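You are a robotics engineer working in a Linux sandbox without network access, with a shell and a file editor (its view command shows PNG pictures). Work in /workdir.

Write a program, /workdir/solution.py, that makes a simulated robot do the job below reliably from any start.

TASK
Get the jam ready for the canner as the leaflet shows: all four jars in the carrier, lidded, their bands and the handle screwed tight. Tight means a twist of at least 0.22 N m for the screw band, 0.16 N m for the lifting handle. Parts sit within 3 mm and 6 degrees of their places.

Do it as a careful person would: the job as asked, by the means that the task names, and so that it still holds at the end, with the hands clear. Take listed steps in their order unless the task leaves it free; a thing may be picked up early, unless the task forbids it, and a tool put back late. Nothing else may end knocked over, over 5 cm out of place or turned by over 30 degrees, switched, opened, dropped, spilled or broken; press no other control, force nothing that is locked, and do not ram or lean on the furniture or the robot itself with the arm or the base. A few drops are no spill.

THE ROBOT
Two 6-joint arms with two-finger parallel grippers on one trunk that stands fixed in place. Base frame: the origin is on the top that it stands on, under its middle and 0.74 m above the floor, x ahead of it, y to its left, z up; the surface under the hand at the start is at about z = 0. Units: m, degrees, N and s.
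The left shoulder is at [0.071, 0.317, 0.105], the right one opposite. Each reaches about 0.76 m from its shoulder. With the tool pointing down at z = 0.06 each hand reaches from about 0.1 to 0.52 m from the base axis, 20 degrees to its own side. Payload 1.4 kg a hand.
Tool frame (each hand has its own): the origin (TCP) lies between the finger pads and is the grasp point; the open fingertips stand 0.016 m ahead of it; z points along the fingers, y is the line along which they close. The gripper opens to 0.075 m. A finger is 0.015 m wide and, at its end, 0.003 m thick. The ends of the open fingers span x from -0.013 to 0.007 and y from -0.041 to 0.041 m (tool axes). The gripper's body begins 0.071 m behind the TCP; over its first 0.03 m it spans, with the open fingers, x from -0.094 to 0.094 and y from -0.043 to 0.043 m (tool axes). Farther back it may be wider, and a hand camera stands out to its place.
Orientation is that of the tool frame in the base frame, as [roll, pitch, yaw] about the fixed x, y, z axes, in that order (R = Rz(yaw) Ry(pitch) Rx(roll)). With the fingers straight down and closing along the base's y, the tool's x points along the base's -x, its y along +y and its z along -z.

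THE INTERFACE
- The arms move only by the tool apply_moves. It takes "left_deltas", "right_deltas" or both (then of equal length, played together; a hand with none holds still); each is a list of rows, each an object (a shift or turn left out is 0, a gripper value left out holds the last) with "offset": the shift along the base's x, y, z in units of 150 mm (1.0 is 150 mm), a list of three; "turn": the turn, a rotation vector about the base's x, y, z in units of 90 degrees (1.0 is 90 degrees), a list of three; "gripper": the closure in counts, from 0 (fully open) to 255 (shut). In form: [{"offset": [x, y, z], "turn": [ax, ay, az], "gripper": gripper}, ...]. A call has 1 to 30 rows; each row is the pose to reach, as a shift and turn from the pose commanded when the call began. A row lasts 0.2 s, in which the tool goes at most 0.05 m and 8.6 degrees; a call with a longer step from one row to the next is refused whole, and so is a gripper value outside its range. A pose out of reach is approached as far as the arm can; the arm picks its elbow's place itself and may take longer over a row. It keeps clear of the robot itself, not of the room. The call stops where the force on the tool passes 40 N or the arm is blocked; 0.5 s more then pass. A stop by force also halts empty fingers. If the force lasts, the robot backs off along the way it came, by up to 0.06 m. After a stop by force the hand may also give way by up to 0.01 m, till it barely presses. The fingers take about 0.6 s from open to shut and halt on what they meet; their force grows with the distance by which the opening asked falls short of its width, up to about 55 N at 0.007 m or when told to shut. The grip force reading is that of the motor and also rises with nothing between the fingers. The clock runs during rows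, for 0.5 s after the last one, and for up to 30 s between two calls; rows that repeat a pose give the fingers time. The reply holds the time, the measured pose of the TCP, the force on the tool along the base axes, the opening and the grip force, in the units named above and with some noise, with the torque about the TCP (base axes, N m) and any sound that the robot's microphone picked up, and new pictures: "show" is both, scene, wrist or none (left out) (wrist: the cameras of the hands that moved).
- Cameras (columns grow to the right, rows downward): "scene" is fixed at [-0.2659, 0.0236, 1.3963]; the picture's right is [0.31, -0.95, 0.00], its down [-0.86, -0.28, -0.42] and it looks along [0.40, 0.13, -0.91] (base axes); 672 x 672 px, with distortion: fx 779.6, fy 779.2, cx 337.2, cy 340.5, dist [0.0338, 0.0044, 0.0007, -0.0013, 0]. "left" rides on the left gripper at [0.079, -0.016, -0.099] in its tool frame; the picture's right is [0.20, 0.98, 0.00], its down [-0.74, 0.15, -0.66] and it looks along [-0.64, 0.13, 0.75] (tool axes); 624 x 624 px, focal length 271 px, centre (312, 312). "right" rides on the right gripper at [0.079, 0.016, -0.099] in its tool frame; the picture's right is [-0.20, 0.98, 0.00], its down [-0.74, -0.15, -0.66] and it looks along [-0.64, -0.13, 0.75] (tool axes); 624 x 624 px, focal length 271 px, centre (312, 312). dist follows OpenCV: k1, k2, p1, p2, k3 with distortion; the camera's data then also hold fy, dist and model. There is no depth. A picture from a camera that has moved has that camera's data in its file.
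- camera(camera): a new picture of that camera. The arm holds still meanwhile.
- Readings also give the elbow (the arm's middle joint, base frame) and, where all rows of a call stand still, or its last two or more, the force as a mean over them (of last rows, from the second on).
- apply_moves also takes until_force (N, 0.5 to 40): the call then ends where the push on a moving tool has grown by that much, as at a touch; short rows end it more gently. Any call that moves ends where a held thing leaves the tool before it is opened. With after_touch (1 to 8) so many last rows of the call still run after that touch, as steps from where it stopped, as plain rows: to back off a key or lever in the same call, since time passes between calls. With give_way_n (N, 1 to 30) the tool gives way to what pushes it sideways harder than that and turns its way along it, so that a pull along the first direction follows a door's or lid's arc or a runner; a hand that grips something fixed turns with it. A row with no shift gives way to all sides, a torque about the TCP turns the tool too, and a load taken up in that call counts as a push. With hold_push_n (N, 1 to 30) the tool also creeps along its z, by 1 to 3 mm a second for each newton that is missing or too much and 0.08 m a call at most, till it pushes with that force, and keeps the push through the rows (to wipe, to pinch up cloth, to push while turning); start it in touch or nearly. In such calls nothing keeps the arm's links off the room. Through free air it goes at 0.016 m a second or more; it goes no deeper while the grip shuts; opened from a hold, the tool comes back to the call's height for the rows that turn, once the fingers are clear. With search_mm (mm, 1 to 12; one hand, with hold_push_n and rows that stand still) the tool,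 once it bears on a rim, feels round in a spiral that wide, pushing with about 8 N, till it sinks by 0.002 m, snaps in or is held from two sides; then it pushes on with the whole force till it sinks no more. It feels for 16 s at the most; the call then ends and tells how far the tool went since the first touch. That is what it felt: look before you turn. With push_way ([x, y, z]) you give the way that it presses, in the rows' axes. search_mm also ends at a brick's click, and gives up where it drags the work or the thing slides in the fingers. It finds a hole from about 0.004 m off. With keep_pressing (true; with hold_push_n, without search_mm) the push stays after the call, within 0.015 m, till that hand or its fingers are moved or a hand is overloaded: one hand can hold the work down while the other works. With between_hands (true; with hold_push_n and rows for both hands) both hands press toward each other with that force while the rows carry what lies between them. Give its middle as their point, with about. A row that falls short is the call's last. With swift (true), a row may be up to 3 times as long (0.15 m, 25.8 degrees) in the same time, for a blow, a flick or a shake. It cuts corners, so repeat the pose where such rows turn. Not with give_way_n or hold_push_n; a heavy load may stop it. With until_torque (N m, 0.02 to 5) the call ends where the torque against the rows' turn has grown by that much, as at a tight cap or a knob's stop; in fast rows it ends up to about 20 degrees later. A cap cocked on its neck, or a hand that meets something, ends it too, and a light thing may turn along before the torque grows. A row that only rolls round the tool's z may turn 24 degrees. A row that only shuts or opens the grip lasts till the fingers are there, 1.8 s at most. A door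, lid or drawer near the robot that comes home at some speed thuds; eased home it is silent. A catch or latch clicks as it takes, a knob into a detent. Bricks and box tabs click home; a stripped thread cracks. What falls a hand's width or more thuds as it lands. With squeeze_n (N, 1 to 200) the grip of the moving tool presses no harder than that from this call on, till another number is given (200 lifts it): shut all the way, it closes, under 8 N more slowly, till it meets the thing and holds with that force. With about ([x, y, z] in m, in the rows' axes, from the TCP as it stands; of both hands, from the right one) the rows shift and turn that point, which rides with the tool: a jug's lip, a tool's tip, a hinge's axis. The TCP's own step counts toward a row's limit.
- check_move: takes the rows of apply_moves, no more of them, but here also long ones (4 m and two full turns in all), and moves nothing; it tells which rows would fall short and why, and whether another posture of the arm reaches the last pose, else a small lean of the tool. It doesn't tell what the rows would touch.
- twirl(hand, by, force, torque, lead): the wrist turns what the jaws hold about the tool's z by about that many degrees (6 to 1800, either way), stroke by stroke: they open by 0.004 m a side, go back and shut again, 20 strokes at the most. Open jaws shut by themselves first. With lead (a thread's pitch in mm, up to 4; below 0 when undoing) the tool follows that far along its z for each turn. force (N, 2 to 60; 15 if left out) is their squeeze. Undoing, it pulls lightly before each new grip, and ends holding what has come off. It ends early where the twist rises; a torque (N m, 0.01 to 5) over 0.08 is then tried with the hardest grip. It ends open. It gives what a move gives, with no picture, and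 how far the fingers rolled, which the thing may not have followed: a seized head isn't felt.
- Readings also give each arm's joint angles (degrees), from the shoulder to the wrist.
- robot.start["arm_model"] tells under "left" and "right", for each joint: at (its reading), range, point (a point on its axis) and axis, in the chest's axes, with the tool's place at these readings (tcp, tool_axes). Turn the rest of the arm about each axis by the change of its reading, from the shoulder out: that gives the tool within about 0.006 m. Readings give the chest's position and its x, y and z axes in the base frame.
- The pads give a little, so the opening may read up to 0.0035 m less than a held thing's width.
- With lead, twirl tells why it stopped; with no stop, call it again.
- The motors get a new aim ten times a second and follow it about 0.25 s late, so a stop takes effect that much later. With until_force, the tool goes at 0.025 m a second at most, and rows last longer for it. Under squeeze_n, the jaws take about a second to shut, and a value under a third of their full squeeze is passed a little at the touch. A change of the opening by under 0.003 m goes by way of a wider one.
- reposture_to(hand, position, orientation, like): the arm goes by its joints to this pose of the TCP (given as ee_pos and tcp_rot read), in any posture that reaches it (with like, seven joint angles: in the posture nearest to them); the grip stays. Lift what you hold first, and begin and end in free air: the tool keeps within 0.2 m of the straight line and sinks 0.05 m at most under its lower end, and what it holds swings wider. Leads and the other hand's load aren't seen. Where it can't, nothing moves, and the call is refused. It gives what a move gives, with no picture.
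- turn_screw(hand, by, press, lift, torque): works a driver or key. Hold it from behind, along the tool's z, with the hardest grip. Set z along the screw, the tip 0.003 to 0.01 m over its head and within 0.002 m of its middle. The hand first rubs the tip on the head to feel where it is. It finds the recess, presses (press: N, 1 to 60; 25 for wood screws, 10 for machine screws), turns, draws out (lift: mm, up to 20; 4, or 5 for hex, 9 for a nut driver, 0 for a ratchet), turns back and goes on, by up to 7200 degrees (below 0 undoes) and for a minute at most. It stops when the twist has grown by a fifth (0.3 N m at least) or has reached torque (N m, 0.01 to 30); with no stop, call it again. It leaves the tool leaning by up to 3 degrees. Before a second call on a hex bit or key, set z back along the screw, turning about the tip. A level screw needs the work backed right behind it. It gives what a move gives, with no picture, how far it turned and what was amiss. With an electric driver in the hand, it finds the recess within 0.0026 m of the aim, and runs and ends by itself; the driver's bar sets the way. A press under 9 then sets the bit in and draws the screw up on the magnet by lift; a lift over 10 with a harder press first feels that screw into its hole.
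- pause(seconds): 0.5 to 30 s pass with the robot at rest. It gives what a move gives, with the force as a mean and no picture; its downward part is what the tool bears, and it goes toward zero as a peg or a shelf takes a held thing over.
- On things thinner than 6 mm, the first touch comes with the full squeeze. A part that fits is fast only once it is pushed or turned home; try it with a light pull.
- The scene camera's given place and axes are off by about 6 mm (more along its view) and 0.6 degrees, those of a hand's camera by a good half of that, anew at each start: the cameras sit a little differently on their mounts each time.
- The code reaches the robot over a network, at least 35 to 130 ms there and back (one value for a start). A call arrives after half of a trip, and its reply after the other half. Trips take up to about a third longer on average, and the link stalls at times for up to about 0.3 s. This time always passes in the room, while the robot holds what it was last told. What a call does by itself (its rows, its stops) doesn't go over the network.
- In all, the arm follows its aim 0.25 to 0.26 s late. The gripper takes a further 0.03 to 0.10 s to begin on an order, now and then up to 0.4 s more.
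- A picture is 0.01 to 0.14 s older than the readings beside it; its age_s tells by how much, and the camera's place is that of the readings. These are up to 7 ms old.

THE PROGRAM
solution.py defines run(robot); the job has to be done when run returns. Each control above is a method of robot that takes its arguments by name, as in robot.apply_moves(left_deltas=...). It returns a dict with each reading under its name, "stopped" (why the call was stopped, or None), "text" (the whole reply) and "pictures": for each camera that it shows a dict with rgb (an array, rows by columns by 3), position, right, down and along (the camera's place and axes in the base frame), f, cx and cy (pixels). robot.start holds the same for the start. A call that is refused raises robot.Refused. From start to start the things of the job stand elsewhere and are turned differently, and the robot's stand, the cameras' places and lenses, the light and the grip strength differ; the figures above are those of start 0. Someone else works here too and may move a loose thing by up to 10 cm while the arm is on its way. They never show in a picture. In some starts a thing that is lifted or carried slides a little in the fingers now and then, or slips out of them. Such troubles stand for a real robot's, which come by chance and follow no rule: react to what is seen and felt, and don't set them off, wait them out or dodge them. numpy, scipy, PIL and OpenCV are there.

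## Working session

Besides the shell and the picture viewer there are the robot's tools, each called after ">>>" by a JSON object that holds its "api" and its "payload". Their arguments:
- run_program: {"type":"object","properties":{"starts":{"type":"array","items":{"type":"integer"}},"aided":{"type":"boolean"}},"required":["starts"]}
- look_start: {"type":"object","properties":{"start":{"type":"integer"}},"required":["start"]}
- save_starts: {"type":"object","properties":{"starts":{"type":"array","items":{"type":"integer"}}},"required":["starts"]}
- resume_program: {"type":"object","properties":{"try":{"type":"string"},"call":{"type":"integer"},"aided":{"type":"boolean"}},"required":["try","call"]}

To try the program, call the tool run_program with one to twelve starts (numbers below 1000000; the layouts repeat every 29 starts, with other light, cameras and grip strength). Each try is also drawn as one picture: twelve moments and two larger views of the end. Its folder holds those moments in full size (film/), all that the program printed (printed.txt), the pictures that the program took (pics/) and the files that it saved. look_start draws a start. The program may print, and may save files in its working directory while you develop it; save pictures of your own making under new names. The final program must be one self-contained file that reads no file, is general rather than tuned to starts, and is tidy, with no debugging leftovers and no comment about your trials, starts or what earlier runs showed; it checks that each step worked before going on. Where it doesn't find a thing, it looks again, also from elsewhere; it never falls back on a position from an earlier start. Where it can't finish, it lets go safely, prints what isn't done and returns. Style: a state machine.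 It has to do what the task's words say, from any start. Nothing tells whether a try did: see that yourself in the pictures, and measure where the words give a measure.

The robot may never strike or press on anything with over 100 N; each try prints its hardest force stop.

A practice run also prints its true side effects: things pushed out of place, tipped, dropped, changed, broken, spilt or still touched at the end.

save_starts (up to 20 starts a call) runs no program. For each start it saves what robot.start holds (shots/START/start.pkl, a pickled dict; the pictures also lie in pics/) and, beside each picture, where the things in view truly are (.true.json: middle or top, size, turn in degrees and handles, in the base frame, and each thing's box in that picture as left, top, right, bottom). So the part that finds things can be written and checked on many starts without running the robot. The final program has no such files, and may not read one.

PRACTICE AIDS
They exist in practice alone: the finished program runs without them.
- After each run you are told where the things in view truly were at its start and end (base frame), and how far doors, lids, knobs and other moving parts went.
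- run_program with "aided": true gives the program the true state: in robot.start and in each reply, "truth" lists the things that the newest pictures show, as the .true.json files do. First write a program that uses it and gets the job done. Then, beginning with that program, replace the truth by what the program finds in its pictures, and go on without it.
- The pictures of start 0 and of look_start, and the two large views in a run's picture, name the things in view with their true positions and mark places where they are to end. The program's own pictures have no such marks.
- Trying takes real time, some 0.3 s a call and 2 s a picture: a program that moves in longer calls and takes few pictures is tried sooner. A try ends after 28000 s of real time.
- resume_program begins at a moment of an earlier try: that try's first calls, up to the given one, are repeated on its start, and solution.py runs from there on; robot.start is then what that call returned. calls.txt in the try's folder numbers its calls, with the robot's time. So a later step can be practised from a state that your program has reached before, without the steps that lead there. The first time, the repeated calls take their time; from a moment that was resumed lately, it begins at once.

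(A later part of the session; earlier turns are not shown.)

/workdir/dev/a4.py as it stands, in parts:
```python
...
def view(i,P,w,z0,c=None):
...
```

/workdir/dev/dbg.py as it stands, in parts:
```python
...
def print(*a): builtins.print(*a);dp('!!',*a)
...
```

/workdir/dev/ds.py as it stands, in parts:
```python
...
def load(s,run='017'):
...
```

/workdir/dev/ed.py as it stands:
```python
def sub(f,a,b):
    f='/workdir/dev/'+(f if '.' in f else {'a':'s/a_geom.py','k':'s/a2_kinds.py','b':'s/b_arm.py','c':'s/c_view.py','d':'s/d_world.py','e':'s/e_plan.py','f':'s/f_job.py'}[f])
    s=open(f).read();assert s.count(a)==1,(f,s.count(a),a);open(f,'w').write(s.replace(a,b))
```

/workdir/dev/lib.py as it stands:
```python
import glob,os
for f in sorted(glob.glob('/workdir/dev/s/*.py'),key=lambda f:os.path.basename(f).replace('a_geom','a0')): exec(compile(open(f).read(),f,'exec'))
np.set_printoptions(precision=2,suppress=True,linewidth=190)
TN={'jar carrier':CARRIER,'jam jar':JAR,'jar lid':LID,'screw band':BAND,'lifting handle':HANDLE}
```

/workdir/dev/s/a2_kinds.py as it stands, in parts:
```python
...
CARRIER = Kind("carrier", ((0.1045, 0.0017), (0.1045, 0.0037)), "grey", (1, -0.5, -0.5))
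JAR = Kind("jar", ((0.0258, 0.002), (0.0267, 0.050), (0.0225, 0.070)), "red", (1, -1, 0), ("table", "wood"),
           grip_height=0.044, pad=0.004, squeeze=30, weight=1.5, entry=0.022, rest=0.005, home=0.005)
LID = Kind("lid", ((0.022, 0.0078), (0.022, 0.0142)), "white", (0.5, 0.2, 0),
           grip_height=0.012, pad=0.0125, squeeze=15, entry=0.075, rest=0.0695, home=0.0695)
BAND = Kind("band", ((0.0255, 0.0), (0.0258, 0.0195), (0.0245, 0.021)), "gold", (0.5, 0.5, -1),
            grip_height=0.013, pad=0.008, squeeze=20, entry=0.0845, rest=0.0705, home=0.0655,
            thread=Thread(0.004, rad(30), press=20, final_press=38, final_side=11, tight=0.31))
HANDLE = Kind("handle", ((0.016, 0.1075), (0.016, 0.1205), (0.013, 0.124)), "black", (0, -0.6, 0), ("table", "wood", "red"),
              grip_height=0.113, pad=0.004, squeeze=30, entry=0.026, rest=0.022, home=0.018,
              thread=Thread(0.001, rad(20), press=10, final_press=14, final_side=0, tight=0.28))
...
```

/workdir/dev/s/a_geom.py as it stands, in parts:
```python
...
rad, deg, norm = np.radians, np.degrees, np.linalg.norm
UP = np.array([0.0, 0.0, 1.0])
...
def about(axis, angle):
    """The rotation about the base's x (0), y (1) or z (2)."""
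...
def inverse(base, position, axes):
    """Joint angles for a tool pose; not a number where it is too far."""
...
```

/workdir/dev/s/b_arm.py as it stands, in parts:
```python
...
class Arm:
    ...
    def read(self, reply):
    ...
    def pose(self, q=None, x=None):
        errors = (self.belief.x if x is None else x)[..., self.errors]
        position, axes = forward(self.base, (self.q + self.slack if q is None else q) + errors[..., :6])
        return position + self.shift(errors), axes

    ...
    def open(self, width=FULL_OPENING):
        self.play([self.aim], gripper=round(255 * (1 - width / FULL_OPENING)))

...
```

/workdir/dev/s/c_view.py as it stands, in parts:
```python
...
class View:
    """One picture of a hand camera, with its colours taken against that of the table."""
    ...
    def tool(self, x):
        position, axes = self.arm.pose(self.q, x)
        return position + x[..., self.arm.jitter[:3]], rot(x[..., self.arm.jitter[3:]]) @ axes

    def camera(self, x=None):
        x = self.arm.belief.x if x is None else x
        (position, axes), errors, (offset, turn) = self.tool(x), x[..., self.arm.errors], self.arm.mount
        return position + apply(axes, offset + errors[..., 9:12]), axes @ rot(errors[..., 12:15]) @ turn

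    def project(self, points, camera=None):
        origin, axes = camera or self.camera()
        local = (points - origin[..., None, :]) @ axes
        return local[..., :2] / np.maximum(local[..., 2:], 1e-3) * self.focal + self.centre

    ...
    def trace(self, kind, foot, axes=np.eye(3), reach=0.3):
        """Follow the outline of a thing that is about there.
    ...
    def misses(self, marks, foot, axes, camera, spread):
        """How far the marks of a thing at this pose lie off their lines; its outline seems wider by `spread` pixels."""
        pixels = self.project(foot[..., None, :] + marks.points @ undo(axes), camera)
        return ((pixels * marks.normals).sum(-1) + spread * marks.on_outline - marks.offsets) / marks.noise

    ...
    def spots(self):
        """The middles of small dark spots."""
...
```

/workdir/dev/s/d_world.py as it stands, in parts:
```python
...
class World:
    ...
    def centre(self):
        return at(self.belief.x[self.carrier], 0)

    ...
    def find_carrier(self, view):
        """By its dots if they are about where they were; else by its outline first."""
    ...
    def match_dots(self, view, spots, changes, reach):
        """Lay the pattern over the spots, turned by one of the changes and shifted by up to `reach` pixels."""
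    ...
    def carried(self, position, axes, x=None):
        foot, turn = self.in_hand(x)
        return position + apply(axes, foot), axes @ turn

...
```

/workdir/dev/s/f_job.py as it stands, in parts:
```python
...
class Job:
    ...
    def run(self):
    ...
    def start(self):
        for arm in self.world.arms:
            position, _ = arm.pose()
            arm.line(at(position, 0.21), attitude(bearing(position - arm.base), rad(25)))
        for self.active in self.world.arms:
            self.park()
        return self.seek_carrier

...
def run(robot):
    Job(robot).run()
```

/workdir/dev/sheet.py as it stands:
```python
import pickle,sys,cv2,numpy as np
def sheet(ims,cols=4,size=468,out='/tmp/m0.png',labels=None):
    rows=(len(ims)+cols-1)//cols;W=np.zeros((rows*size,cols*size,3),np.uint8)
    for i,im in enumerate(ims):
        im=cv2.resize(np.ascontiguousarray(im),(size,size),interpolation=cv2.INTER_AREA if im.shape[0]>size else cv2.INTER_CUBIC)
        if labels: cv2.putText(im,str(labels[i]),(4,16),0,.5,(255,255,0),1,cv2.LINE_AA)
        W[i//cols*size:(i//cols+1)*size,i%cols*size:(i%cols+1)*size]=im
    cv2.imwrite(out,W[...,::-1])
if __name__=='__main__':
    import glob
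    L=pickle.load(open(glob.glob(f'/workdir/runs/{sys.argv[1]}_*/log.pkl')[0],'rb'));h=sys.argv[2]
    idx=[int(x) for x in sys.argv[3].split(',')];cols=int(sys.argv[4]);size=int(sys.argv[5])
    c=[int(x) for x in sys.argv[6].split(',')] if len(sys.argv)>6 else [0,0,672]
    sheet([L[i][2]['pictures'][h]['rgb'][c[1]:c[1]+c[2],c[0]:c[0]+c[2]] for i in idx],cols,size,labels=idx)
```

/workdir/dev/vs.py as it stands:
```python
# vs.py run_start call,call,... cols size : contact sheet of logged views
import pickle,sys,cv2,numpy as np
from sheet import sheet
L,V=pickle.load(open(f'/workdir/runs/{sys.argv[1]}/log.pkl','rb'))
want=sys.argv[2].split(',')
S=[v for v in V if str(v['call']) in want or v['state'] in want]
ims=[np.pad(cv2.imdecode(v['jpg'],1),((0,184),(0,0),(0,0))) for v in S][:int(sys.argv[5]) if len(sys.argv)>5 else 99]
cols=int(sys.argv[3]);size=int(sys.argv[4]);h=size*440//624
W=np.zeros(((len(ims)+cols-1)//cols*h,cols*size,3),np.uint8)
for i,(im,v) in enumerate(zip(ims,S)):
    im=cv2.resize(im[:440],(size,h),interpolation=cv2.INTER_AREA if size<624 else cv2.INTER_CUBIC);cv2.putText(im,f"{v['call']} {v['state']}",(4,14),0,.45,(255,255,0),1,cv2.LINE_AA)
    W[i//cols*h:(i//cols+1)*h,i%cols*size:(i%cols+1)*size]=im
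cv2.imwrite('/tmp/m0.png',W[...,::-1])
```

```bash
cd /workdir
sed -n '/=== band/,$p' runs/023_start0/out.txt | grep -v settle | cut -c1-170
```

```text
[217 564s] choose === band left lean 15 from [175. -23.] r343 roll 0 to 2 [378.9 119.2] r367 roll 0 stroke [ 90. -90.] cost -1.5
[221 579s] approach seen-true [-0.3  3.4 -0.5]
[224 585s] grasp w 0.0505 grip [ 0.5 -0.1  7.6] tilt [ 0.  -0.5] sd [0.5 0.2 0.8] held True abs [-1.4  3.7  1.2] truetilt 1
[226 591s] carry w 0.0505 grip [ 0.4 -0.1  7.4] tilt [ 0.1 -0.4] sd [0.5 0.2 0.7] held True REL [0.6 0.2 0. ] dots True car True truetilt 0
[229 596s] place off [-0.8  0.1 -0.8] F [ 3.3 -1.7  5.7] -> screw
     turn 0 N3/0 M -0.07 F [-2.2  1.6  0.9] at [-1.1  1.5 -1.7] lean 0.1 0.6 hd -1.0
     turn 0 N20/0 M -0.06 F [ 0.2  0.6 14.1] at [-1.5  1.2 -2.8] lean 0.0 0.7 hd -0.1
     turn 30 N20/0 M 0.04 F [ 1.7 -0.6 20.4] at [-1.7  1.  -4.1] lean -0.1 0.3 hd 0.9
     turn 60 N20/0 M 0.08 F [ 1.2 -1.9 18.4] at [-0.9  1.1 -4.6] lean -0.2 0.2 hd 1.0
     turn 90 N20/0 M 0.07 F [ 0.1 -2.  15.7] at [-1.2 -0.1 -4.9] lean -0.1 -0.1 hd 0.8
     turn 120 N20/0 M 0.08 F [-1.8  0.8 19.1] at [-1.1 -0.9 -5.1] lean -0.6 -0.7 hd 0.9
     turn 150 N20/0 M 0.07 F [-2.7  0.6 17.8] at [-1.7 -1.1 -5.6] lean -0.2 -1.0 hd 0.9
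     turn 180 N20/0 M 0.06 F [-3.6  0.5 17.7] at [-2.2 -1.  -5.8] lean 0.5 -1.0 hd 0.9
     turn 180 N20/0 M 0.05 F [-2.4  1.7 17.9] at [-1.  -0.2 -4.4] lean 0.0 0.8 hd -0.1
     turn 210 N20/0 M 0.05 F [-0.5 -0.5 18.6] at [-1.   0.6 -4.8] lean -0.3 0.2 hd 1.1
     turn 240 N20/0 M 0.03 F [ 1.2 -0.3 18.1] at [-1.7  0.5 -5. ] lean -0.3 -0.3 hd 1.0
     turn 270 N20/0 M 0.07 F [ 2.1  0.1 19.7] at [-2.1 -0.2 -5.4] lean -0.2 -0.5 hd 0.8
     turn 300 N20/0 M 0.04 F [-1.8  0.8 18.6] at [-1.6  0.4 -6.1] lean -0.5 -0.8 hd 1.3
     turn 330 N20/0 M 0.07 F [-1.2  1.4 17.8] at [-1.4  0.3 -6.3] lean -0.2 -1.0 hd 1.3
     turn 360 N20/0 M 0.09 F [-1.3  0.9 18.5] at [-1.3 -0.  -6.7] lean 0.3 -1.0 hd 1.3
     turn 360 N20/0 M 0.04 F [-1.6  1.1 17.7] at [-1.3  0.5 -6.2] lean 0.1 0.5 hd -0.1
     turn 390 N20/0 M 0.08 F [ 0.5 -1.6 19.1] at [-1.1  1.2 -7. ] lean -0.1 0.2 hd 1.1
     turn 420 N20/0 M 0.07 F [ 0.7 -0.6 17.7] at [-1.5  0.5 -7.4] lean -0.2 0.0 hd 1.2
     turn 450 N20/0 M 0.07 F [ 1.  -1.  18.9] at [-1.4  0.3 -7.6] lean -0.1 -0.3 hd 1.3
     turn 480 N20/0 M 0.16 F [-1.9  0.5 17.7] at [-1.2 -0.1 -8. ] lean -0.7 -0.7 hd 1.0
     turn 480 N38/11 M 0.00 F [ -0.7 -10.3  33.1] at [ -3.9   6.8 -14.5] lean -2.0 -0.7 hd 0.6
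     turn 490 N38/11 M 0.29 F [-5.  -7.8 32.1] at [ -4.1   7.3 -15.3] lean -2.6 -1.0 hd 2.9
     turn 500 N38/11 M 0.30 F [-4.6 -9.1 31.6] at [ -4.    7.5 -15.3] lean -2.6 -1.3 hd 2.9
     turn 510 N38/11 M 0.31 F [-5.4 -9.2 31.8] at [ -4.    7.5 -15.2] lean -2.4 -1.6 hd 2.5
     turn 520 N38/11 M 0.32 F [-5.6 -9.  31.6] at [ -3.4   7.7 -15.2] lean -2.3 -2.0 hd 2.4
[266 669s] screw 
[269 674s] release 
[269 674s] check measured (array([ 1.2,  1. , -0.1]), 2.0) true (array([ 0.3,  0.1, -1. ]), 0)
[269 674s] choose === band left lean 15 from [ 238.9 -123.3] r460 roll 0 to 1 [336.  203.2] r293 roll 0 stroke [ 90. -90.] cost -1.4
[272 686s] approach seen-true [-0.   1.1 -0.5]
[283 703s] grasp w 0.0507 grip [5.  0.  7.3] tilt [0.  0.7] sd [0.5 0.2 0.8] held True abs [-2.2  2.9  1.3] truetilt 2
[285 711s] carry w 0.0507 grip [ 5.  -0.1  7. ] tilt [0.  0.6] sd [0.4 0.1 0.7] held True REL [ 1.2 -0.7 -0.2] dots True car True truetilt 0
[288 716s] place off [-0.3 -0.1 -1.5] F [0.5 0.  3. ] -> screw
     turn 0 N3/0 M -0.04 F [-0.4  1.9  1.3] at [ 0.1  5.4 -1.4] lean 1.3 0.6 hd -0.9
     turn 0 N20/0 M -0.02 F [ 1.5  2.5 14.6] at [-0.4  4.8 -1.9] lean 1.1 0.5 hd 0.2
     turn 30 N20/0 M 0.04 F [ 2.2  0.5 18.7] at [ 1.5  3.5 -2.7] lean 1.1 0.2 hd 1.3
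     turn 60 N20/0 M 0.05 F [ 2.   0.7 18.6] at [ 3.   0.9 -3.5] lean 1.0 0.2 hd 1.1
     turn 90 N20/0 M 0.03 F [ 1.2 -1.5 15.1] at [ 3.  -1.7 -3.7] lean 0.9 -0.1 hd 0.7
     turn 120 N20/0 M 0.07 F [-1.1 -0.7 17.5] at [ 1.4 -3.7 -4.4] lean 0.3 -0.6 hd 0.9
     turn 150 N20/0 M 0.06 F [-3.  -2.7 17.2] at [-0.9 -4.9 -4.6] lean 0.6 -1.0 hd 0.6
     turn 180 N20/0 M 0.06 F [-2.4 -2.4 16.9] at [-3.4 -5.3 -4.8] lean 1.3 -1.1 hd 0.8
     turn 180 N20/0 M 0.03 F [-2.   0.9 16.7] at [-2.1  1.1 -5.2] lean 0.1 0.9 hd -0.2
     turn 210 N20/0 M 0.10 F [ 1.4  0.1 18.9] at [-2.6  0.7 -5.3] lean -0.2 0.4 hd 0.8
     turn 240 N20/0 M 0.07 F [ 0.7 -0.9 18.4] at [-2.4  1.1 -5.7] lean -0.4 0.3 hd 1.0
     turn 270 N20/0 M 0.09 F [ 1.2  0.5 18.4] at [-2.8  1.  -6.1] lean -0.3 -0.0 hd 1.2
     turn 300 N20/0 M 0.08 F [-1.4  1.4 17.7] at [-2.3  1.4 -6.8] lean -0.9 -0.4 hd 1.1
     turn 330 N20/0 M 0.04 F [-2.  -1.1 17.6] at [-1.4  1.4 -6.9] lean -1.0 -1.0 hd 1.0
     turn 360 N20/0 M 0.05 F [-2.7  0.1 17.4] at [-1.1  1.1 -7.3] lean -0.3 -1.1 hd 0.9
     turn 360 N20/0 M 0.04 F [-1.3 -0.1 18.4] at [-1.5  0.3 -6.7] lean -0.0 0.7 hd -0.0
     turn 390 N20/0 M 0.04 F [ 1.4 -0.5 18.7] at [-2.6  0.5 -6.9] lean -0.2 0.3 hd 0.9
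     turn 420 N20/0 M 0.05 F [ 0.6 -0.5 18.7] at [-2.9  0.4 -7.4] lean -0.3 0.0 hd 1.2
     turn 450 N20/0 M 0.04 F [ 0.5 -0.7 17.4] at [-3.   0.7 -7.7] lean -0.3 -0.1 hd 1.1
     turn 480 N20/0 M 0.15 F [-0.9 -0.8 18.5] at [-2.3  0.3 -8.1] lean -0.8 -0.6 hd 1.8
     turn 480 N38/11 M 0.05 F [-9.1  3.5 28. ] at [  0.2  -0.  -11.1] lean -0.8 -0.5 hd 0.4
     turn 490 N38/11 M 0.32 F [-11.1   4.7  32.3] at [  0.7  -0.3 -11.9] lean -0.5 -0.7 hd 2.4
[322 784s] screw 
[325 789s] release 
[325 789s] check measured (array([ 0.2, -0.6, -0.3]), 1.0) true (array([ 0.1, -0.3, -1. ]), 0)
[325 789s] choose === band left lean 29 from [525.7 -10.9] r560 roll 0 to 0 [418.9 246. ] r363 roll 0 stroke [ 90. -90.] cost -0.9
[329 800s] approach seen-true [ 0.9  3.1 -0.5]
[339 816s] grasp w 0.0507 grip [-0.6 -0.   6.8] tilt [ 0.1 -0.2] sd [0.5 0.2 0.8] held True abs [-0.6  1.9 -1. ] truetilt 0
[341 823s] carry w 0.0507 grip [-0.5 -0.   6.6] tilt [ 0.1 -0.1] sd [0.4 0.1 0.7] held True REL [ 0.2  0.  -0.6] dots True car True truetilt 1
[345 829s] place off [-0.7 -0.3 -1.3] F [0.2 0.4 6.8] -> screw
     turn 0 N3/0 M -0.01 F [-2.6  1.6  0.3] at [-1.7 -0.4 -2.7] lean -0.0 0.8 hd -1.0
     turn 0 N20/0 M 0.03 F [-0.8  1.  11.6] at [-2.  -1.6 -4.4] lean -0.4 0.9 hd -0.2
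     turn 30 N20/0 M 0.11 F [ 1.8 -1.  17.9] at [-3.8 -0.9 -5.7] lean -0.4 0.5 hd -0.0
     turn 60 N20/0 M 0.09 F [ 2.2 -2.  19.2] at [-4.8 -0.2 -6.6] lean -0.5 0.3 hd 0.8
     turn 90 N20/0 M 0.08 F [ 1.4 -1.3 17. ] at [-4.   0.1 -6.9] lean -1.0 -0.0 hd 0.8
     turn 120 N20/0 M 0.09 F [-2.8 -0.8 15.8] at [-2.8  0.4 -7.5] lean -1.5 -0.6 hd 0.8
     turn 150 N20/0 M 0.05 F [-2.5 -0.8 17.5] at [-2.5  0.7 -7.2] lean -1.0 -1.1 hd 0.9
     turn 180 N20/0 M 0.06 F [-3.6 -0.5 16.6] at [-1.   0.8 -7.4] lean -0.3 -1.1 hd 0.5
     turn 180 N20/0 M 0.03 F [-2.3 -0.4 19.4] at [-1.6 -1.4 -3.7] lean -0.4 0.4 hd -0.0
     turn 210 N20/0 M 0.06 F [ 1.3 -0.2 18.9] at [-3.8 -1.2 -4.8] lean -0.5 0.1 hd 0.5
     turn 240 N20/0 M 0.09 F [ 0.5 -0.4 19.1] at [-4.7 -0.5 -6. ] lean -0.7 0.2 hd 1.0
     turn 270 N20/0 M 0.08 F [ 0.  -0.4 19.4] at [-5.4  0.3 -7.1] lean -0.7 -0.4 hd 1.2
     turn 300 N20/0 M 0.07 F [-2.2  0.  19.2] at [-3.6  1.1 -6.7] lean -1.3 -0.8 hd 1.1
     turn 330 N20/0 M 0.07 F [-1.4 -0.1 18.7] at [-2.9  1.3 -6.3] lean -0.8 -1.0 hd 0.6
     turn 360 N20/0 M 0.05 F [-0.4 -0.1 18.1] at [-1.3  1.2 -6.2] lean -0.4 -0.9 hd 0.6
     turn 360 N20/0 M -0.01 F [-2.4 -0.1 18.2] at [-1.7 -0.9 -6.9] lean -0.4 0.6 hd 0.1
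     turn 390 N20/0 M 0.10 F [ 1.6 -1.6 19.7] at [-3.7 -1.2 -7.4] lean -0.6 0.2 hd 0.6
     turn 420 N20/0 M 0.07 F [ 0.2 -1.9 18.3] at [-4.4 -0.1 -8.3] lean -0.8 0.0 hd 0.8
     turn 450 N20/0 M 0.07 F [ 1.1  0.2 19.2] at [-5.1 -0.  -9.6] lean -0.9 -0.5 hd 0.4
     turn 480 N20/0 M 0.11 F [ 0.  -1.2 18.8] at [-3.   1.8 -9.2] lean -0.9 -0.8 hd 1.5
     turn 510 N20/0 M 0.16 F [-1.2 -0.2 17.9] at [-1.9  1.7 -8.4] lean -0.9 -1.2 hd 1.7
     turn 510 N38/11 M 0.11 F [ 4.9  6.6 31.4] at [ -6.8  -3.  -14.3] lean -0.4 -2.7 hd -0.1
    text 379 ['stops so far: 1, the hardest at 40 N', 'stopped in row 4 (left hand): the force on the tool passed its limit at 40 N (the readings are from after the stop)
    text 380 ['stops so far: 1, the hardest at 40 N']
!! screw: the left arm was stopped: stopped in row 4 (left hand): the force on the tool passed its limit at 40 N (the readings are from after the stop); the commanded pos
[380 899s] recover 
!! Not in place: 2 band(s), 1 handle(s)
END calls 380 time 899.2 cpu 56.048271043
```

```bash
cd /workdir; sed -n '/=== band/,$p' runs/023_start19/out.txt | grep -v 'settle\|N20/0\|N3/0\|approach\|release' | awk '/N10\/0/{n++; if(n%8!=0 && $5<0.09) next} {print}' | cut -c1-170
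```

```text
[196 496s] choose === band right lean 15 from [ 307.9 -525.9] r335 roll 0 to 3 [ 338.4 -224. ] r289 roll 0 stroke [ 90. -90.] cost -1.4
[204 518s] grasp w 0.0504 grip [-0.2  0.1  6.9] tilt [ 0.1 -0.2] sd [0.5 0.2 0.7] held True abs [ 0.9 -3.7 -0. ] truetilt 1
[206 525s] carry w 0.0504 grip [-0.4  0.1  7.1] tilt [ 0.1 -0.2] sd [0.4 0.1 0.6] held True REL [ 0.3 -0.5 -0.4] dots True car True truetilt 0
[210 532s] place off [-0.4 -0.4 -1.2] F [1.2 1.3 7.2] -> screw
     turn 510 N38/11 M 0.05 F [10.9 -2.6 31.4] at [ -6.9   0.3 -13.4] lean -1.0 -1.4 hd 0.1
     turn 520 N38/11 M 0.33 F [ 7.  -6.9 31.7] at [ -6.6   0.5 -13.7] lean -1.3 -2.2 hd 2.4
[245 602s] screw 
[248 606s] check measured (array([ 0. ,  1.1, -0.4]), 1.0) true (array([-1.3, -0. , -1. ]), 0)
[248 606s] choose === band right lean 8 from [ 394.7 -535.1] r409 roll 0 to 2 [ 249.2 -251.2] r195 roll 0 stroke [ 90. -90.] cost -1.3
[256 626s] grasp w 0.0508 grip [-0.3 -0.   7.3] tilt [ 0.  -0.1] sd [0.5 0.2 0.7] held True abs [ 1.4 -2.5  0.8] truetilt 1
[258 634s] carry w 0.0508 grip [-0.6  0.   7.1] tilt [ 0.1 -0.2] sd [0.4 0.1 0.6] held True REL [ 1.7 -1.   1.6] dots True car True truetilt 1
[261 639s] place off [-0.1 -0.4  0.1] F [-2.2 -0.3  8.6] -> screw
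     turn 480 N38/11 M 0.07 F [-4.  -5.2 30.3] at [  2.5   2.2 -10.7] lean -0.5 0.0 hd 0.1
     turn 490 N38/11 M 0.25 F [-3.4 -4.1 28.8] at [ 4.   3.1 -9.1] lean 0.5 0.1 hd 2.2
     turn 500 N38/11 M 0.32 F [-0.6 -4.6 33.3] at [  2.    2.3 -10.6] lean 0.3 -0.0 hd 2.4
[296 709s] screw 
[299 713s] check measured (array([-0.1,  0.3,  1.2]), 1.6) true (array([-1. ,  0.3, -1. ]), 0)
[299 713s] choose === band right lean 15 from [ 341.4 -650.2] r449 roll 0 to 0 [ 311.3 -134.7] r301 roll 0 stroke [ 90. -90.] cost -1.0
[313 743s] grasp w 0.0511 grip [-0.   0.   8.2] tilt [0.1 0. ] sd [0.5 0.2 0.7] held True abs [ 1.7 -2.9  2. ] truetilt 1
[315 754s] carry w 0.0511 grip [-0.2  0.   8.1] tilt [ 0.1 -0.1] sd [0.4 0.1 0.6] held True REL [ 0.  -0.1  0.6] dots True car True truetilt 1
[318 758s] place off [-1.   0.4 -0.2] F [ 1.2 -0.7  5.3] -> screw
     turn 480 N38/11 M 0.04 F [ 5.   7.5 30.7] at [ -4.6  -4.5 -12.6] lean -1.9 -1.2 hd -0.2
     turn 490 N38/11 M 0.34 F [ 3.7  4.7 32.2] at [ -4.9  -5.2 -13.9] lean -1.8 -1.8 hd 2.0
[352 827s] screw 
[355 832s] check measured (array([-1.2,  0.4,  0.8]), 0.6) true (array([ 0. , -0.3, -1. ]), 0)
[355 832s] choose === band right lean 8 from [ 160.8 -674.2] r388 roll 0 to 1 [ 222.  -161.8] r213 roll 0 stroke [ 90. -90.] cost -0.9
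[368 861s] grasp w 0.0504 grip [ 0.3 -0.   6.4] tilt [ 0.  -0.1] sd [0.5 0.2 0.7] held True abs [ 0.8 -4.8  3.2] truetilt 1
[371 873s] carry w 0.0504 grip [ 0.4 -0.1  5.9] tilt [ 0.  -0.4] sd [0.4 0.1 0.6] held True REL [ 1.3 -0.7  1. ] dots True car True truetilt 2
[376 880s] place off [-1.   0.6  0.1] F [ 0.1 -1.2  8.2] -> screw
     turn 480 N38/11 M 0.01 F [-6.   4.7 27. ] at [  4.2  -1.5 -10.8] lean 0.3 -0.9 hd -0.1
     turn 490 N38/11 M 0.27 F [-7.2  4.4 27. ] at [  5.6  -1.1 -11.1] lean 0.8 -1.0 hd 2.0
     turn 500 N38/11 M 0.29 F [-7.2  6.1 30.1] at [  5.3  -2.5 -12. ] lean 1.4 -0.9 hd 1.9
     turn 510 N38/11 M 0.27 F [-6.7  5.7 31.4] at [  5.3  -3.  -12.2] lean 1.8 -0.8 hd 1.8
     turn 520 N38/11 M 0.34 F [-6.7  5.9 32.5] at [  5.3  -3.5 -12.3] lean 2.1 -0.8 hd 2.0
[413 953s] screw 
[416 957s] check measured (array([-0. ,  0.2,  1. ]), 0.7) true (array([-0.7,  0. , -1. ]), 0)
[416 957s] choose === handle right lean 15 from [  70.6 -112.9] r187 roll -40 to 0 [ 280.2 -192.9] r245 roll 0 stroke [ 90. -90.] cost -0.4
[423 975s] grasp w 0.0308 grip [0.3 0.  4.3] tilt [ 0.  -0.1] sd [5.2 0.3 5.2] held False abs [ 0.6 -2.  -0.5] truetilt 1
[425 982s] carry w 0.0308 grip [0.3 0.  4.3] tilt [ 0.  -0.1] sd [7.2 0.3 7.2] held False REL [ 2.7 -1.2 -3.9] dots True car True truetilt 1
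[428 986s] place off [-1.6  0.4 -0. ] F [ 0.9 -1.   5.1] -> screw
     turn 20 N10/0 M 0.10 F [ 0.9  0.7 12. ] at [-0.3 -1.  -0.4] lean -0.3 -0.2 hd 0.8
     turn 60 N10/0 M 0.10 F [ 0.8  0.2 11. ] at [-0.1 -0.1 -0.4] lean 0.2 -0.2 hd 1.4
     turn 100 N10/0 M 0.09 F [0.3 1.7 1.4] at [ 2.6 -1.  -4.1] lean 0.4 -0.4 hd 0.7
     turn 120 N10/0 M 0.09 F [ 1.  -1.7  6.2] at [ 2.3 -0.1 -4.3] lean -0.2 -0.8 hd 1.0
     turn 140 N10/0 M 0.07 F [ 0.  -0.3  6. ] at [ 2.7 -1.1 -4.7] lean 0.1 -0.8 hd 0.8
     turn 200 N10/0 M 0.09 F [ 1.1  1.3 10.6] at [ 1.3  1.4 -2.7] lean -0.0 -0.0 hd 0.6
     turn 220 N10/0 M 0.09 F [1.1 1.2 9.9] at [ 2.4  1.5 -2.9] lean 0.0 0.0 hd 0.7
     turn 280 N10/0 M 0.08 F [ 2.4 -1.   5.2] at [ 3.7  0.5 -2.9] lean 0.5 -0.4 hd 0.9
     turn 420 N10/0 M 0.01 F [1.6 1.5 9.4] at [ 2.8  1.  -3.4] lean 0.4 -0.1 hd 0.7
     turn 560 N10/0 M 0.07 F [ 2.5  2.9 10.7] at [ 1.5  1.2 -4.1] lean 0.2 0.1 hd 1.0
     turn 580 N10/0 M 0.09 F [ 3.8 -0.5 11.7] at [ 1.8  2.1 -4. ] lean 0.3 -0.1 hd 0.8
     turn 620 N10/0 M 0.09 F [3.3 0.1 9.2] at [ 3.5  1.2 -4.2] lean 0.4 -0.3 hd 1.0
     turn 720 N10/0 M 0.04 F [0.5 0.1 7.9] at [ 2.8 -2.7 -4.9] lean 1.1 -0.4 hd 1.3
     turn 800 N10/0 M 0.09 F [1.9 0.2 7.8] at [ 3.1  0.7 -5.3] lean 0.4 -0.2 hd 1.0
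     turn 860 N10/0 M 0.04 F [-1.2 -1.2  7.6] at [ 3.5 -0.9 -5.7] lean 0.4 -0.7 hd 1.0
     turn 960 N10/0 M 0.10 F [ 3.7 -0.8  9.9] at [ 2.3  1.2 -5.7] lean 0.4 -0.3 hd 0.5
     turn 1000 N10/0 M 0.09 F [ 0.7 -0.3  3.9] at [ 3.1  0.3 -5.7] lean 0.5 -0.4 hd 1.0
     turn 1040 N10/0 M 0.10 F [-0.2  0.2  8.1] at [ 3.7 -1.3 -6. ] lean 0.3 -0.7 hd 1.3
     turn 1140 N10/0 M 0.08 F [2.2 0.1 9.8] at [ 2.2  0.6 -5.9] lean -0.0 -0.2 hd 0.9
     turn 1280 N10/0 M 0.04 F [ 3.2  1.8 11.1] at [ 1.2  0.7 -6.8] lean 0.1 -0.0 hd 0.9
     turn 1320 N10/0 M 0.09 F [ 2.8 -0.2 10.3] at [ 2.2  1.2 -6.9] lean 0.2 -0.0 hd 1.3
     turn 1360 N10/0 M 0.10 F [1.6 0.4 3.2] at [ 3.1  0.1 -6.7] lean 0.3 -0.4 hd 0.9
     turn 1440 N10/0 M 0.08 F [-0.6 -0.8  7.5] at [ 2.5 -2.3 -7.7] lean 1.0 -0.6 hd 1.3
     turn 1500 N10/0 M 0.19 F [2.7 1.1 8.9] at [ 2.5  1.3 -7.1] lean 0.1 0.1 hd 1.7
     turn 1500 N14/0 M 0.14 F [1.8 0.6 7.6] at [ 2.4  1.3 -7.2] lean -0.0 0.0 hd 0.7
     turn 1510 N14/0 M 0.27 F [ 1.2  0.4 12.2] at [ 2.8  0.7 -7.6] lean 0.7 -0.2 hd 2.0
     turn 1520 N14/0 M 0.33 F [ 2.1  0.  12.5] at [ 3.1  1.1 -7.6] lean 0.5 -0.2 hd 2.5
[558 1217s] screw 
[561 1222s] check measured (array([ 1.2, -0.3, -1.5]), 3.0) true (array([0., 0., 0.]), 0)
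[561 1222s] choose 
[563 1229s] finish 
!! The jam is ready for the canner.
END calls 563 time 1228.8 cpu 61.434130791
```

```bash
cd /workdir/dev; python - <<'E'
import pickle
L,V=pickle.load(open('/workdir/runs/023_start19/log.pkl','rb'));print([(v['call'],v['state']) for v in V[-7:]])
E
python vs.py 023_start19 420,423,425,561 2 624
```

```text
[(371, 'carry'), (416, 'release'), (418, 'approach'), (419, 'approach'), (423, 'grasp'), (425, 'carry'), (561, 'release')]
```

View /tmp/m0.png

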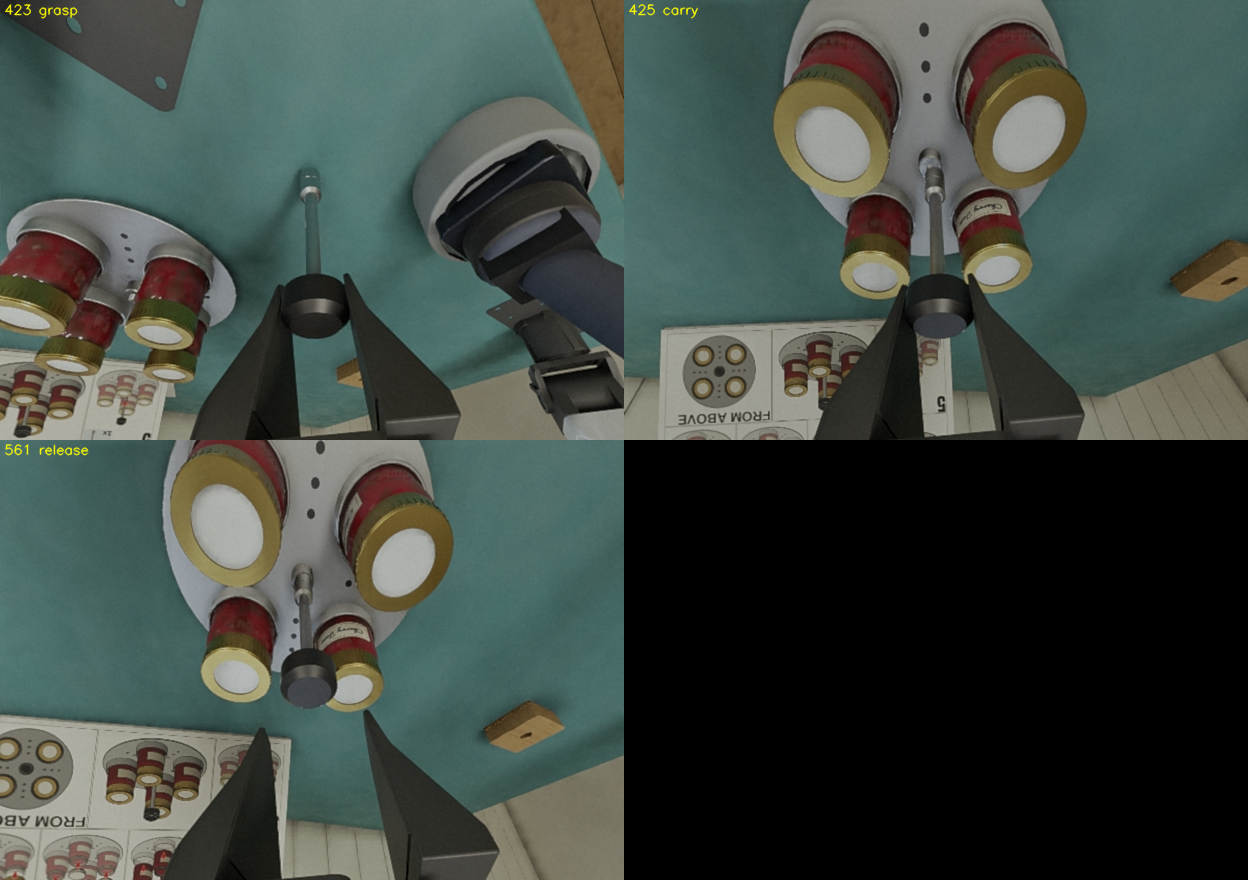

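```bash
cd /workdir/dev; cat > rp.py <<'E'
# helpers to replay logged views offline
exec(open('lib.py').read())
import pickle,types,base64,zlib,io,glob
_st=pickle.load(open('/workdir/shots/0/start.pkl','rb'))
def load(run): return pickle.load(open(f'/workdir/runs/{run}/log.pkl','rb'))
def job_at(run,call):
    f=[f for f in sorted(glob.glob(f'/workdir/runs/{run}/snap_*')) if int(f.split('snap_')[1][:4])<=call][-1]
    class U(pickle.Unpickler):
        def persistent_load(s,p): return None if p=='robot' else 'view' if p=='view' else globals()[p[1]] if p[0]=='cls' else globals()[p[1].upper()]
    return U(io.BytesIO(zlib.decompress(base64.b64decode(open(f).read())))).load()
def view_of(W,v):
    a=[a for a in W.arms if a.name==v['hand']][0];a.q=v['q'];a.slack=np.zeros(6);a.width=v['width'];a.mount=v['mount'];a.table_colour=v['table']
    im=cv2.imdecode(v['jpg'],1);im=np.pad(im,((0,624-len(im)),(0,0),(0,0)))
    return View(a,dict(rgb=im,f=v['f'],cx=312,cy=312)),im
def true_of(v,kind):
    return [(np.array(t['centre'])-UP*{CARRIER:.013,JAR:.035,LID:.0075,BAND:.0105,HANDLE:.062}[kind],t['tilt'],t['yaw']) for t in v['truth'] if TN.get(t['name']) is kind]
E
cat > t9.py <<'E'
exec(open('rp.py').read())
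run='023_start19';L,V=load(run);J=job_at(run,424);W=J.world
v=[v for v in V if v['call']==425][0];view,im=view_of(W,v);a=view.arm
T=true_of(v,HANDLE)[0][0];print('before',(W.carried(*a.pose())[0]-T)*1e3)
m=W.match_dots(view,view.spots(),np.zeros(1),12)[0];print(m.points[::2]*1e3,view.misses(m,W.centre(),about(2,W.belief.x[W.carrier[2]]),view.camera(),0)*.3)
W.find_carrier(view);print('after',(W.carried(*a.pose())[0]-T)*1e3,(W.centre()-true_of(v,CARRIER)[0][0])*1e3)
print(view.trace(HANDLE,*W.carried(*view.tool(W.belief.x)),.1))
ims=[]
for c in (419,423,425,561):
    v=[v for v in V if v['call']==c][0];view,im=view_of(W,v);p=view.project(true_of(v,HANDLE)[0][0][None]+UP*.02)[0].astype(int)
    ims.append(im[p[1]-40:p[1]+40,p[0]-40:p[0]+40])
from sheet import sheet
sheet(ims,4,320)
E
python t9.py
```

```text
before [ 2.29 -2.18 -3.89]
[[-40.   0.   5.]
 [-56.   0.   5.]
 [-72.   0.   5.]] [ 0.39 -0.87  0.38 -1.05  0.46 -1.21]
after [ 2.04 -2.15 -3.86] [-0.77 -0.94  0.  ]
(Marks(points=array([[ 0.01,  0.01,  0.12],
       [ 0.01,  0.01,  0.12],
       [ 0.01,  0.01,  0.12],
       [ 0.01,  0.01,  0.12],
       [ 0.01,  0.  ,  0.12],
       [ 0.01,  0.  ,  0.12],
       [ 0.01, -0.  ,  0.12],
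       [ 0.01, -0.01,  0.12],
       [ 0.01, -0.01,  0.12],
       [-0.01, -0.01,  0.11],
       [-0.02, -0.01,  0.11],
       [-0.02, -0.  ,  0.11],
       [-0.02,  0.  ,  0.11],
       [-0.02,  0.  ,  0.11],
       [-0.01,  0.01,  0.11],
       [-0.01,  0.01,  0.11],
       [-0.01,  0.01,  0.11]]), normals=array([[ 0.71,  0.71],
       [ 0.61,  0.79],
       [ 0.5 ,  0.87],
       [ 0.38,  0.92],
       [ 0.26,  0.97],
       [ 0.13,  0.99],
       [ 0.  ,  1.  ],
       [-0.13,  0.99],
       [-0.26,  0.97],
       [-0.5 , -0.87],
       [-0.38, -0.92],
       [-0.26, -0.97],
       [-0.13, -0.99],
       [-0.  , -1.  ],
       [ 0.13, -0.99],
       [ 0.26, -0.97],
       [ 0.38, -0.92]]), offsets=array([ 473.  ,  467.58,  456.37,  436.79,  409.86,  377.01,  338.37,  294.82,  247.55, -387.65, -369.16, -343.68, -311.67, -273.03, -229.44, -180.58, -128.11]), noise=0.7, on_outline=True), np.float64(0.25))
```

View /tmp/m0.png

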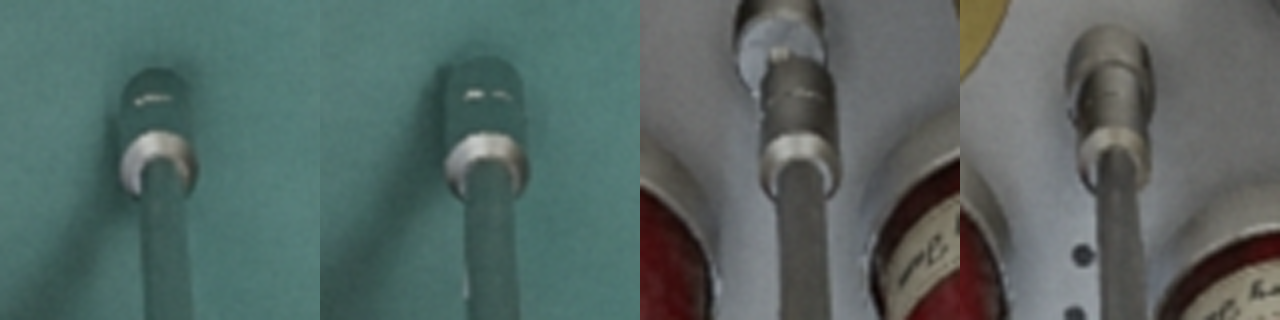

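```bash
cd /workdir; ls -l --time-style=full-iso runs/023_start19 | awk '{print $7,$9}' | sort | sed -n '1,4p;$p'; ls -l --time-style=full-iso solution.py; du -sh runs; df -h /workdir | tail -1; ls runs/023_start19/pics | wc -l
```

```text
 
00:00:00.000000000 calls.txt
00:00:00.000000000 film.png
14:10:00.909826032 solution.py
14:49:19.264676813 film
-rw-r--r-- 1 agent agent 69870 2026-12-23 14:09:26.156784285 +0000 solution.py
1.5G	runs
/dev/vda        252G  3.1G   79G   4% /
194
```

```bash
cd /workdir; for d in runs/01[2-9]_* runs/02*; do a=$(stat -c %Y $d/solution.py); b=$(stat -c %Y $d/film); echo $d $((b-a))s $(tail -1 $d/calls.txt | cut -c1-40) pics $(ls $d/pics/*.png 2>/dev/null| wc -l); done | awk '{print}' | cut -c1-100; head -5 runs/023_start19/calls.txt | cut -c1-150
```

```text
runs/012_start19 382s 152 302.5 s apply_moves pics 19
runs/013_start19 214s 171 337.0 s apply_moves pics 11
runs/014_start19 523s 129 255.2 s apply_moves pics 16
runs/015_start19 604s 189 337.8 s apply_moves pics 5
runs/016_start19 90s 20 53.9 s apply_moves pics 13
runs/017_start0 151s 26 96.2 s apply_moves pics 21
runs/017_start13 143s 26 95.8 s apply_moves pics 21
runs/017_start16 141s 26 94.8 s apply_moves pics 21
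runs/017_start17 147s 26 94.3 s apply_moves pics 21
runs/017_start21 154s 26 97.0 s apply_moves pics 21
runs/017_start3 145s 26 96.6 s apply_moves pics 21
runs/017_start38 139s 26 93.7 s apply_moves pics 21
runs/017_start4 149s 26 95.5 s apply_moves pics 21
runs/017_start5 144s 26 93.6 s apply_moves pics 21
runs/017_start8 143s 26 95.5 s apply_moves pics 21
runs/018_start0 184s 31 112.0 s apply_moves pics 19
runs/018_start19 132s 23 79.1 s apply_moves pics 11
runs/019_start0 643s 142 338.3 s apply_moves pics 43
runs/019_start19 129s 23 78.8 s apply_moves pics 11
runs/020_start0 201s 319 36.7 s check_move pics 3
runs/020_start19 163s 331 28.5 s check_move pics 3
runs/021_start0 387s 701 80.6 s check_move pics 3
runs/022_start0 292s 60 186.9 s apply_moves pics 33
runs/022_start19 1071s 228 584.6 s reposture_to pics 86
runs/023_start0 1550s 380 899.2 s reposture_to pics 90
runs/023_start19 2359s 563 1228.8 s apply_moves pics 97
1 2.4 s apply_moves
2 4.6 s apply_moves
3 9.6 s apply_moves
4 10.6 s apply_moves
5 15.7 s apply_moves
```

```bash
cd /workdir; cat runs/023_start0/out.txt runs/023_start19/out.txt | grep 'settle\|===' | awk '/===/{h=$0;sub(/.*=== /,"",h);next} {if($NF>=3) print substr(h,1,62) " |" $0}' | sed 's/  */ /g' | cut -c1-170; cat runs/023_start*/out.txt | grep settle | awk '{c[$NF]++} END{for(k in c) print k,c[k]}'
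```

```text
jar left lean 15 from [442.6 489.8] r427 roll 0 to 3 [459.6 15 | settle [-0.3 0.8 -2.4] -> [0.4 0.3 0.1] [-0.1 -0.2 1. ] 3
jar left lean 15 from [442.6 489.8] r427 roll 0 to 3 [459.6 15 | settle [-0.3 -0.8 0.8] -> [-0.3 -0.2 0.8] [ 0.4 -0. -1.5] 4
lid right lean 29 from [ 541.3 -196.6] r492 roll 0 to 2 [379.1 | settle [-0.8 -2.3 -8.9] -> [ 0.1 -0.2 -0.4] [ 0.4 -0.1 -0.1] 6
lid left lean 15 from [280.1 -4.1] r375 roll 0 to 3 [461.3 16 | settle [-0.3 -0. 2. ] -> [-0.3 0.4 -0.1] [ 0.1 -0.1 -0.5] 3
band left lean 15 from [ 238.9 -123.3] r460 roll 0 to 1 [336. | settle [ 0.5 -1. 3.6] -> [ 0.2 -0.9 2.3] [-0.6 0. 0.8] 6
band left lean 29 from [525.7 -10.9] r560 roll 0 to 0 [418.9 2 | settle [ -3.4 1. -10.7] -> [-0.9 -0.3 -1.6] [ 0.2 -0.3 0.1] 5
jar right lean 15 from [224.9 122. ] r453 roll 0 to 3 [ 339.1 | settle [-0.6 0.5 -2.9] -> [-0.3 -0.4 -0.4] [-0.3 0.1 0.4] 4
jar right lean 22 from [405.1 62.5] r500 roll 0 to 1 [ 222.3 | settle [ 0.1 -2. -7.9] -> [ 0.6 0.3 -4.7] [-0. 0.2 -0.2] 4
jar right lean 22 from [405.1 62.5] r500 roll 0 to 1 [ 222.3 | settle [-1.1 -1.2 -5.5] -> [-0.8 -0.6 -5.3] [-0.4 0.4 0.3] 6
lid right lean 15 from [ 344. -354.4] r289 roll 0 to 0 [ 311. | settle [ 0.8 0.7 -2.4] -> [-0.3 0.6 -1.5] [0.1 0.1 0.1] 3
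band right lean 15 from [ 341.4 -650.2] r449 roll 0 to 0 [ 311 | settle [-1.7 -0.9 3.1] -> [-0.5 0.2 2. ] [-0.2 -0.3 0.3] 6
band right lean 8 from [ 160.8 -674.2] r388 roll 0 to 1 [ 222. | settle [-0.1 0.5 1.5] -> [-0.2 0.7 1.4] [-0.3 -0.1 0.1] 5
0 44
1 17
2 8
3 3
4 3
5 2
6 4
```

```bash
cd /workdir/dev; cat > t10.py <<'E'
exec(open('rp.py').read())
import sys
def show(run,h,a,b):
    L,V=load(run);base=np.array([.06,.3*(1 if h=='left' else -1),0])
    for i in range(a-1,b):
        n,k,o=L[i];q=inverse(base,np.array(o[h+'_ee_pos']),Rotation.from_euler('xyz',o[h+'_tcp_rot'],degrees=True).as_matrix())
        rows=k.get(h+'_deltas',[]);print(i+1,n[:5],len(rows),np.array(rows[-1]['offset'])*150 if rows else '',np.array(o[h+'_ee_pos'])*1e3,deg(q),o[h+'_grip_width'],o[h+'_ft_force'])
show('023_start0','left',272,283);print();show('023_start19','right',79,93)
E
python t10.py
```

```text
272 apply 10 [  7.94   3.41 -82.08] [ 238.9 -126.5   46.6] [-66.99  40.39  67.    57.6   -0.68   0.09] 0.0693 [1.5, -2.8, -0.1]
273 apply 4 [-1.71 -3.9   3.86] [ 238.4 -128.7   46.6] [-67.09  40.3   67.2   56.99  -0.61   1.05] 0.0693 [1.6, -2.3, -0.8]
274 apply 4 [-1.09  0.18  3.04] [ 238.3 -130.    50.6] [-67.13  39.86  67.08  56.94  -0.69   1.09] 0.0693 [0.4, -2.4, 0.0]
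275 apply 5 [ -4.21   1.46 -44.39] [ 237.9 -131.7   30.6] [-67.43  40.09  71.32  51.89  -0.43   0.22] 0.0693 [0.3, 0.2, 1.0]
276 apply 4 [ 0.46 -0.12 -0.05] [ 237.7 -131.6   29.9] [-67.41  40.18  71.33  51.9   -0.54   0.2 ] 0.0693 [0.4, 0.9, 0.2]
277 apply 4 [ 0.08  0.12 -1.03] [ 238.  -131.3   29.2] [-67.36  40.26  71.33  51.91  -0.53   0.25] 0.0693 [-0.7, 1.1, 0.6]
278 apply 4 [-1.66  2.71  5.73] [ 238.1 -131.1   29.4] [-67.27  40.22  71.36  51.92  -0.67   0.45] 0.0693 [-0.4, -0.7, 1.0]
279 apply 4 [0.2  0.19 3.07] [ 237.8 -129.5   29.3] [-67.23  40.24  71.31  52.35  -0.65   0.51] 0.0693 [0.4, 0.3, -0.2]
280 apply 4 [ 0.92 -1.7   1.74] [ 237.5 -128.4   29.1] [-67.21  40.28  71.26  52.66  -0.63   0.59] 0.0693 [-0.2, 1.1, -0.7]
281 apply 4 [ 2.46 -5.75  1.4 ] [ 238.1 -131.5   29.7] [-67.27  40.18  71.37  51.84  -0.51   1.31] 0.0693 [0.3, -1.4, 0.6]
282 apply 1 [0. 0. 0.] [ 238.7 -133.7   29.8] [-67.27  40.22  71.34  51.33  -0.57   1.41] 0.0507 [-0.2, -0.9, 1.0]
283 apply 6 [-0.12  3.17 15.84] [ 236.7 -127.8   37.6] [-67.31  40.23  69.36  55.01  -0.57   0.49] 0.0507 [0.0, 1.6, -1.3]

79 apply 2 [0. 0. 0.] [401.6  66.1 149.1] [46.67 49.23 28.68 78.99  1.03  0.31] 0.0714 [-2.0, -2.2, -2.7]
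80 apply 7 [  8.52  -8.15 -38.32] [406.7  58.5  91.8] [45.9  43.08 53.06 62.06  0.28  0.46] 0.0714 [2.4, 3.9, 1.4]
81 apply 4 [-2.96  5.56  4.34] [405.7  61.3  93.1] [45.94 43.02 52.96 61.83  1.07  0.42] 0.0714 [2.6, 3.2, 0.6]
82 apply 4 [ 1.73 -2.77  1.85] [407.   60.7  94. ] [46.03 42.77 53.23 61.5   0.34  0.35] 0.0714 [0.4, 0.2, -1.6]
83 apply 4 [-1.65  1.36  0.01] [406.8  60.9  94.3] [46.   42.64 53.4  61.35  0.44  0.09] 0.0714 [1.2, 1.9, -0.1]
84 apply 4 [-0.48  0.32  1.8 ] [406.5  61.2  95.3] [46.06 42.69 53.09 61.62  0.38 -0.06] 0.0714 [2.4, 2.6, 0.7]
85 apply 8 [  0.19  -0.41 -56.07] [404.9  60.1  46.2] [46.1  42.28 64.86 50.86  0.4  -0.  ] 0.0714 [2.2, 2.3, 1.0]
86 apply 4 [0.9  1.86 4.37] [405.2  60.8  46.4] [46.13 42.24 64.91 50.65  0.39 -0.03] 0.0714 [1.5, 1.1, -0.2]
87 apply 4 [-0.44 -0.5   2.28] [405.3  60.9  46.9] [46.13 42.16 64.96 50.58  0.43  0.07] 0.0714 [2.5, 3.6, -0.1]
88 apply 4 [-0.26 -0.07  1.9 ] [404.6  61.7  48. ] [46.25 42.06 64.91 50.64  0.42  0.04] 0.0714 [1.4, 1.3, 0.1]
89 apply 4 [-0.12  0.03  1.71] [405.5  61.2  48.1] [46.2  42.13 64.76 50.72  0.4   0.74] 0.0714 [2.1, 1.9, -0.7]
90 apply 4 [-1.02  1.16  1.73] [406.2  61.9  56. ] [46.15 41.15 64.83 50.62  0.44  0.32] 0.0714 [3.3, 3.4, 0.0]
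91 apply 4 [ -2.04  -2.71 -30.81] [404.7  61.   45.6] [46.21 42.2  65.16 50.44  0.45  0.37] 0.0714 [-0.7, -0.8, 0.3]
92 apply 1 [0. 0. 0.] [404.5  61.2  45.5] [46.24 42.21 65.18 50.42  0.44  0.33] 0.0536 [0.3, -0.6, 2.3]
93 apply 8 [ 4.28  3.69 47.05] [405.4  61.   63.6] [46.09 42.2  61.07 54.53  0.54  0.1 ] 0.0536 [-1.2, -0.9, -3.9]
```

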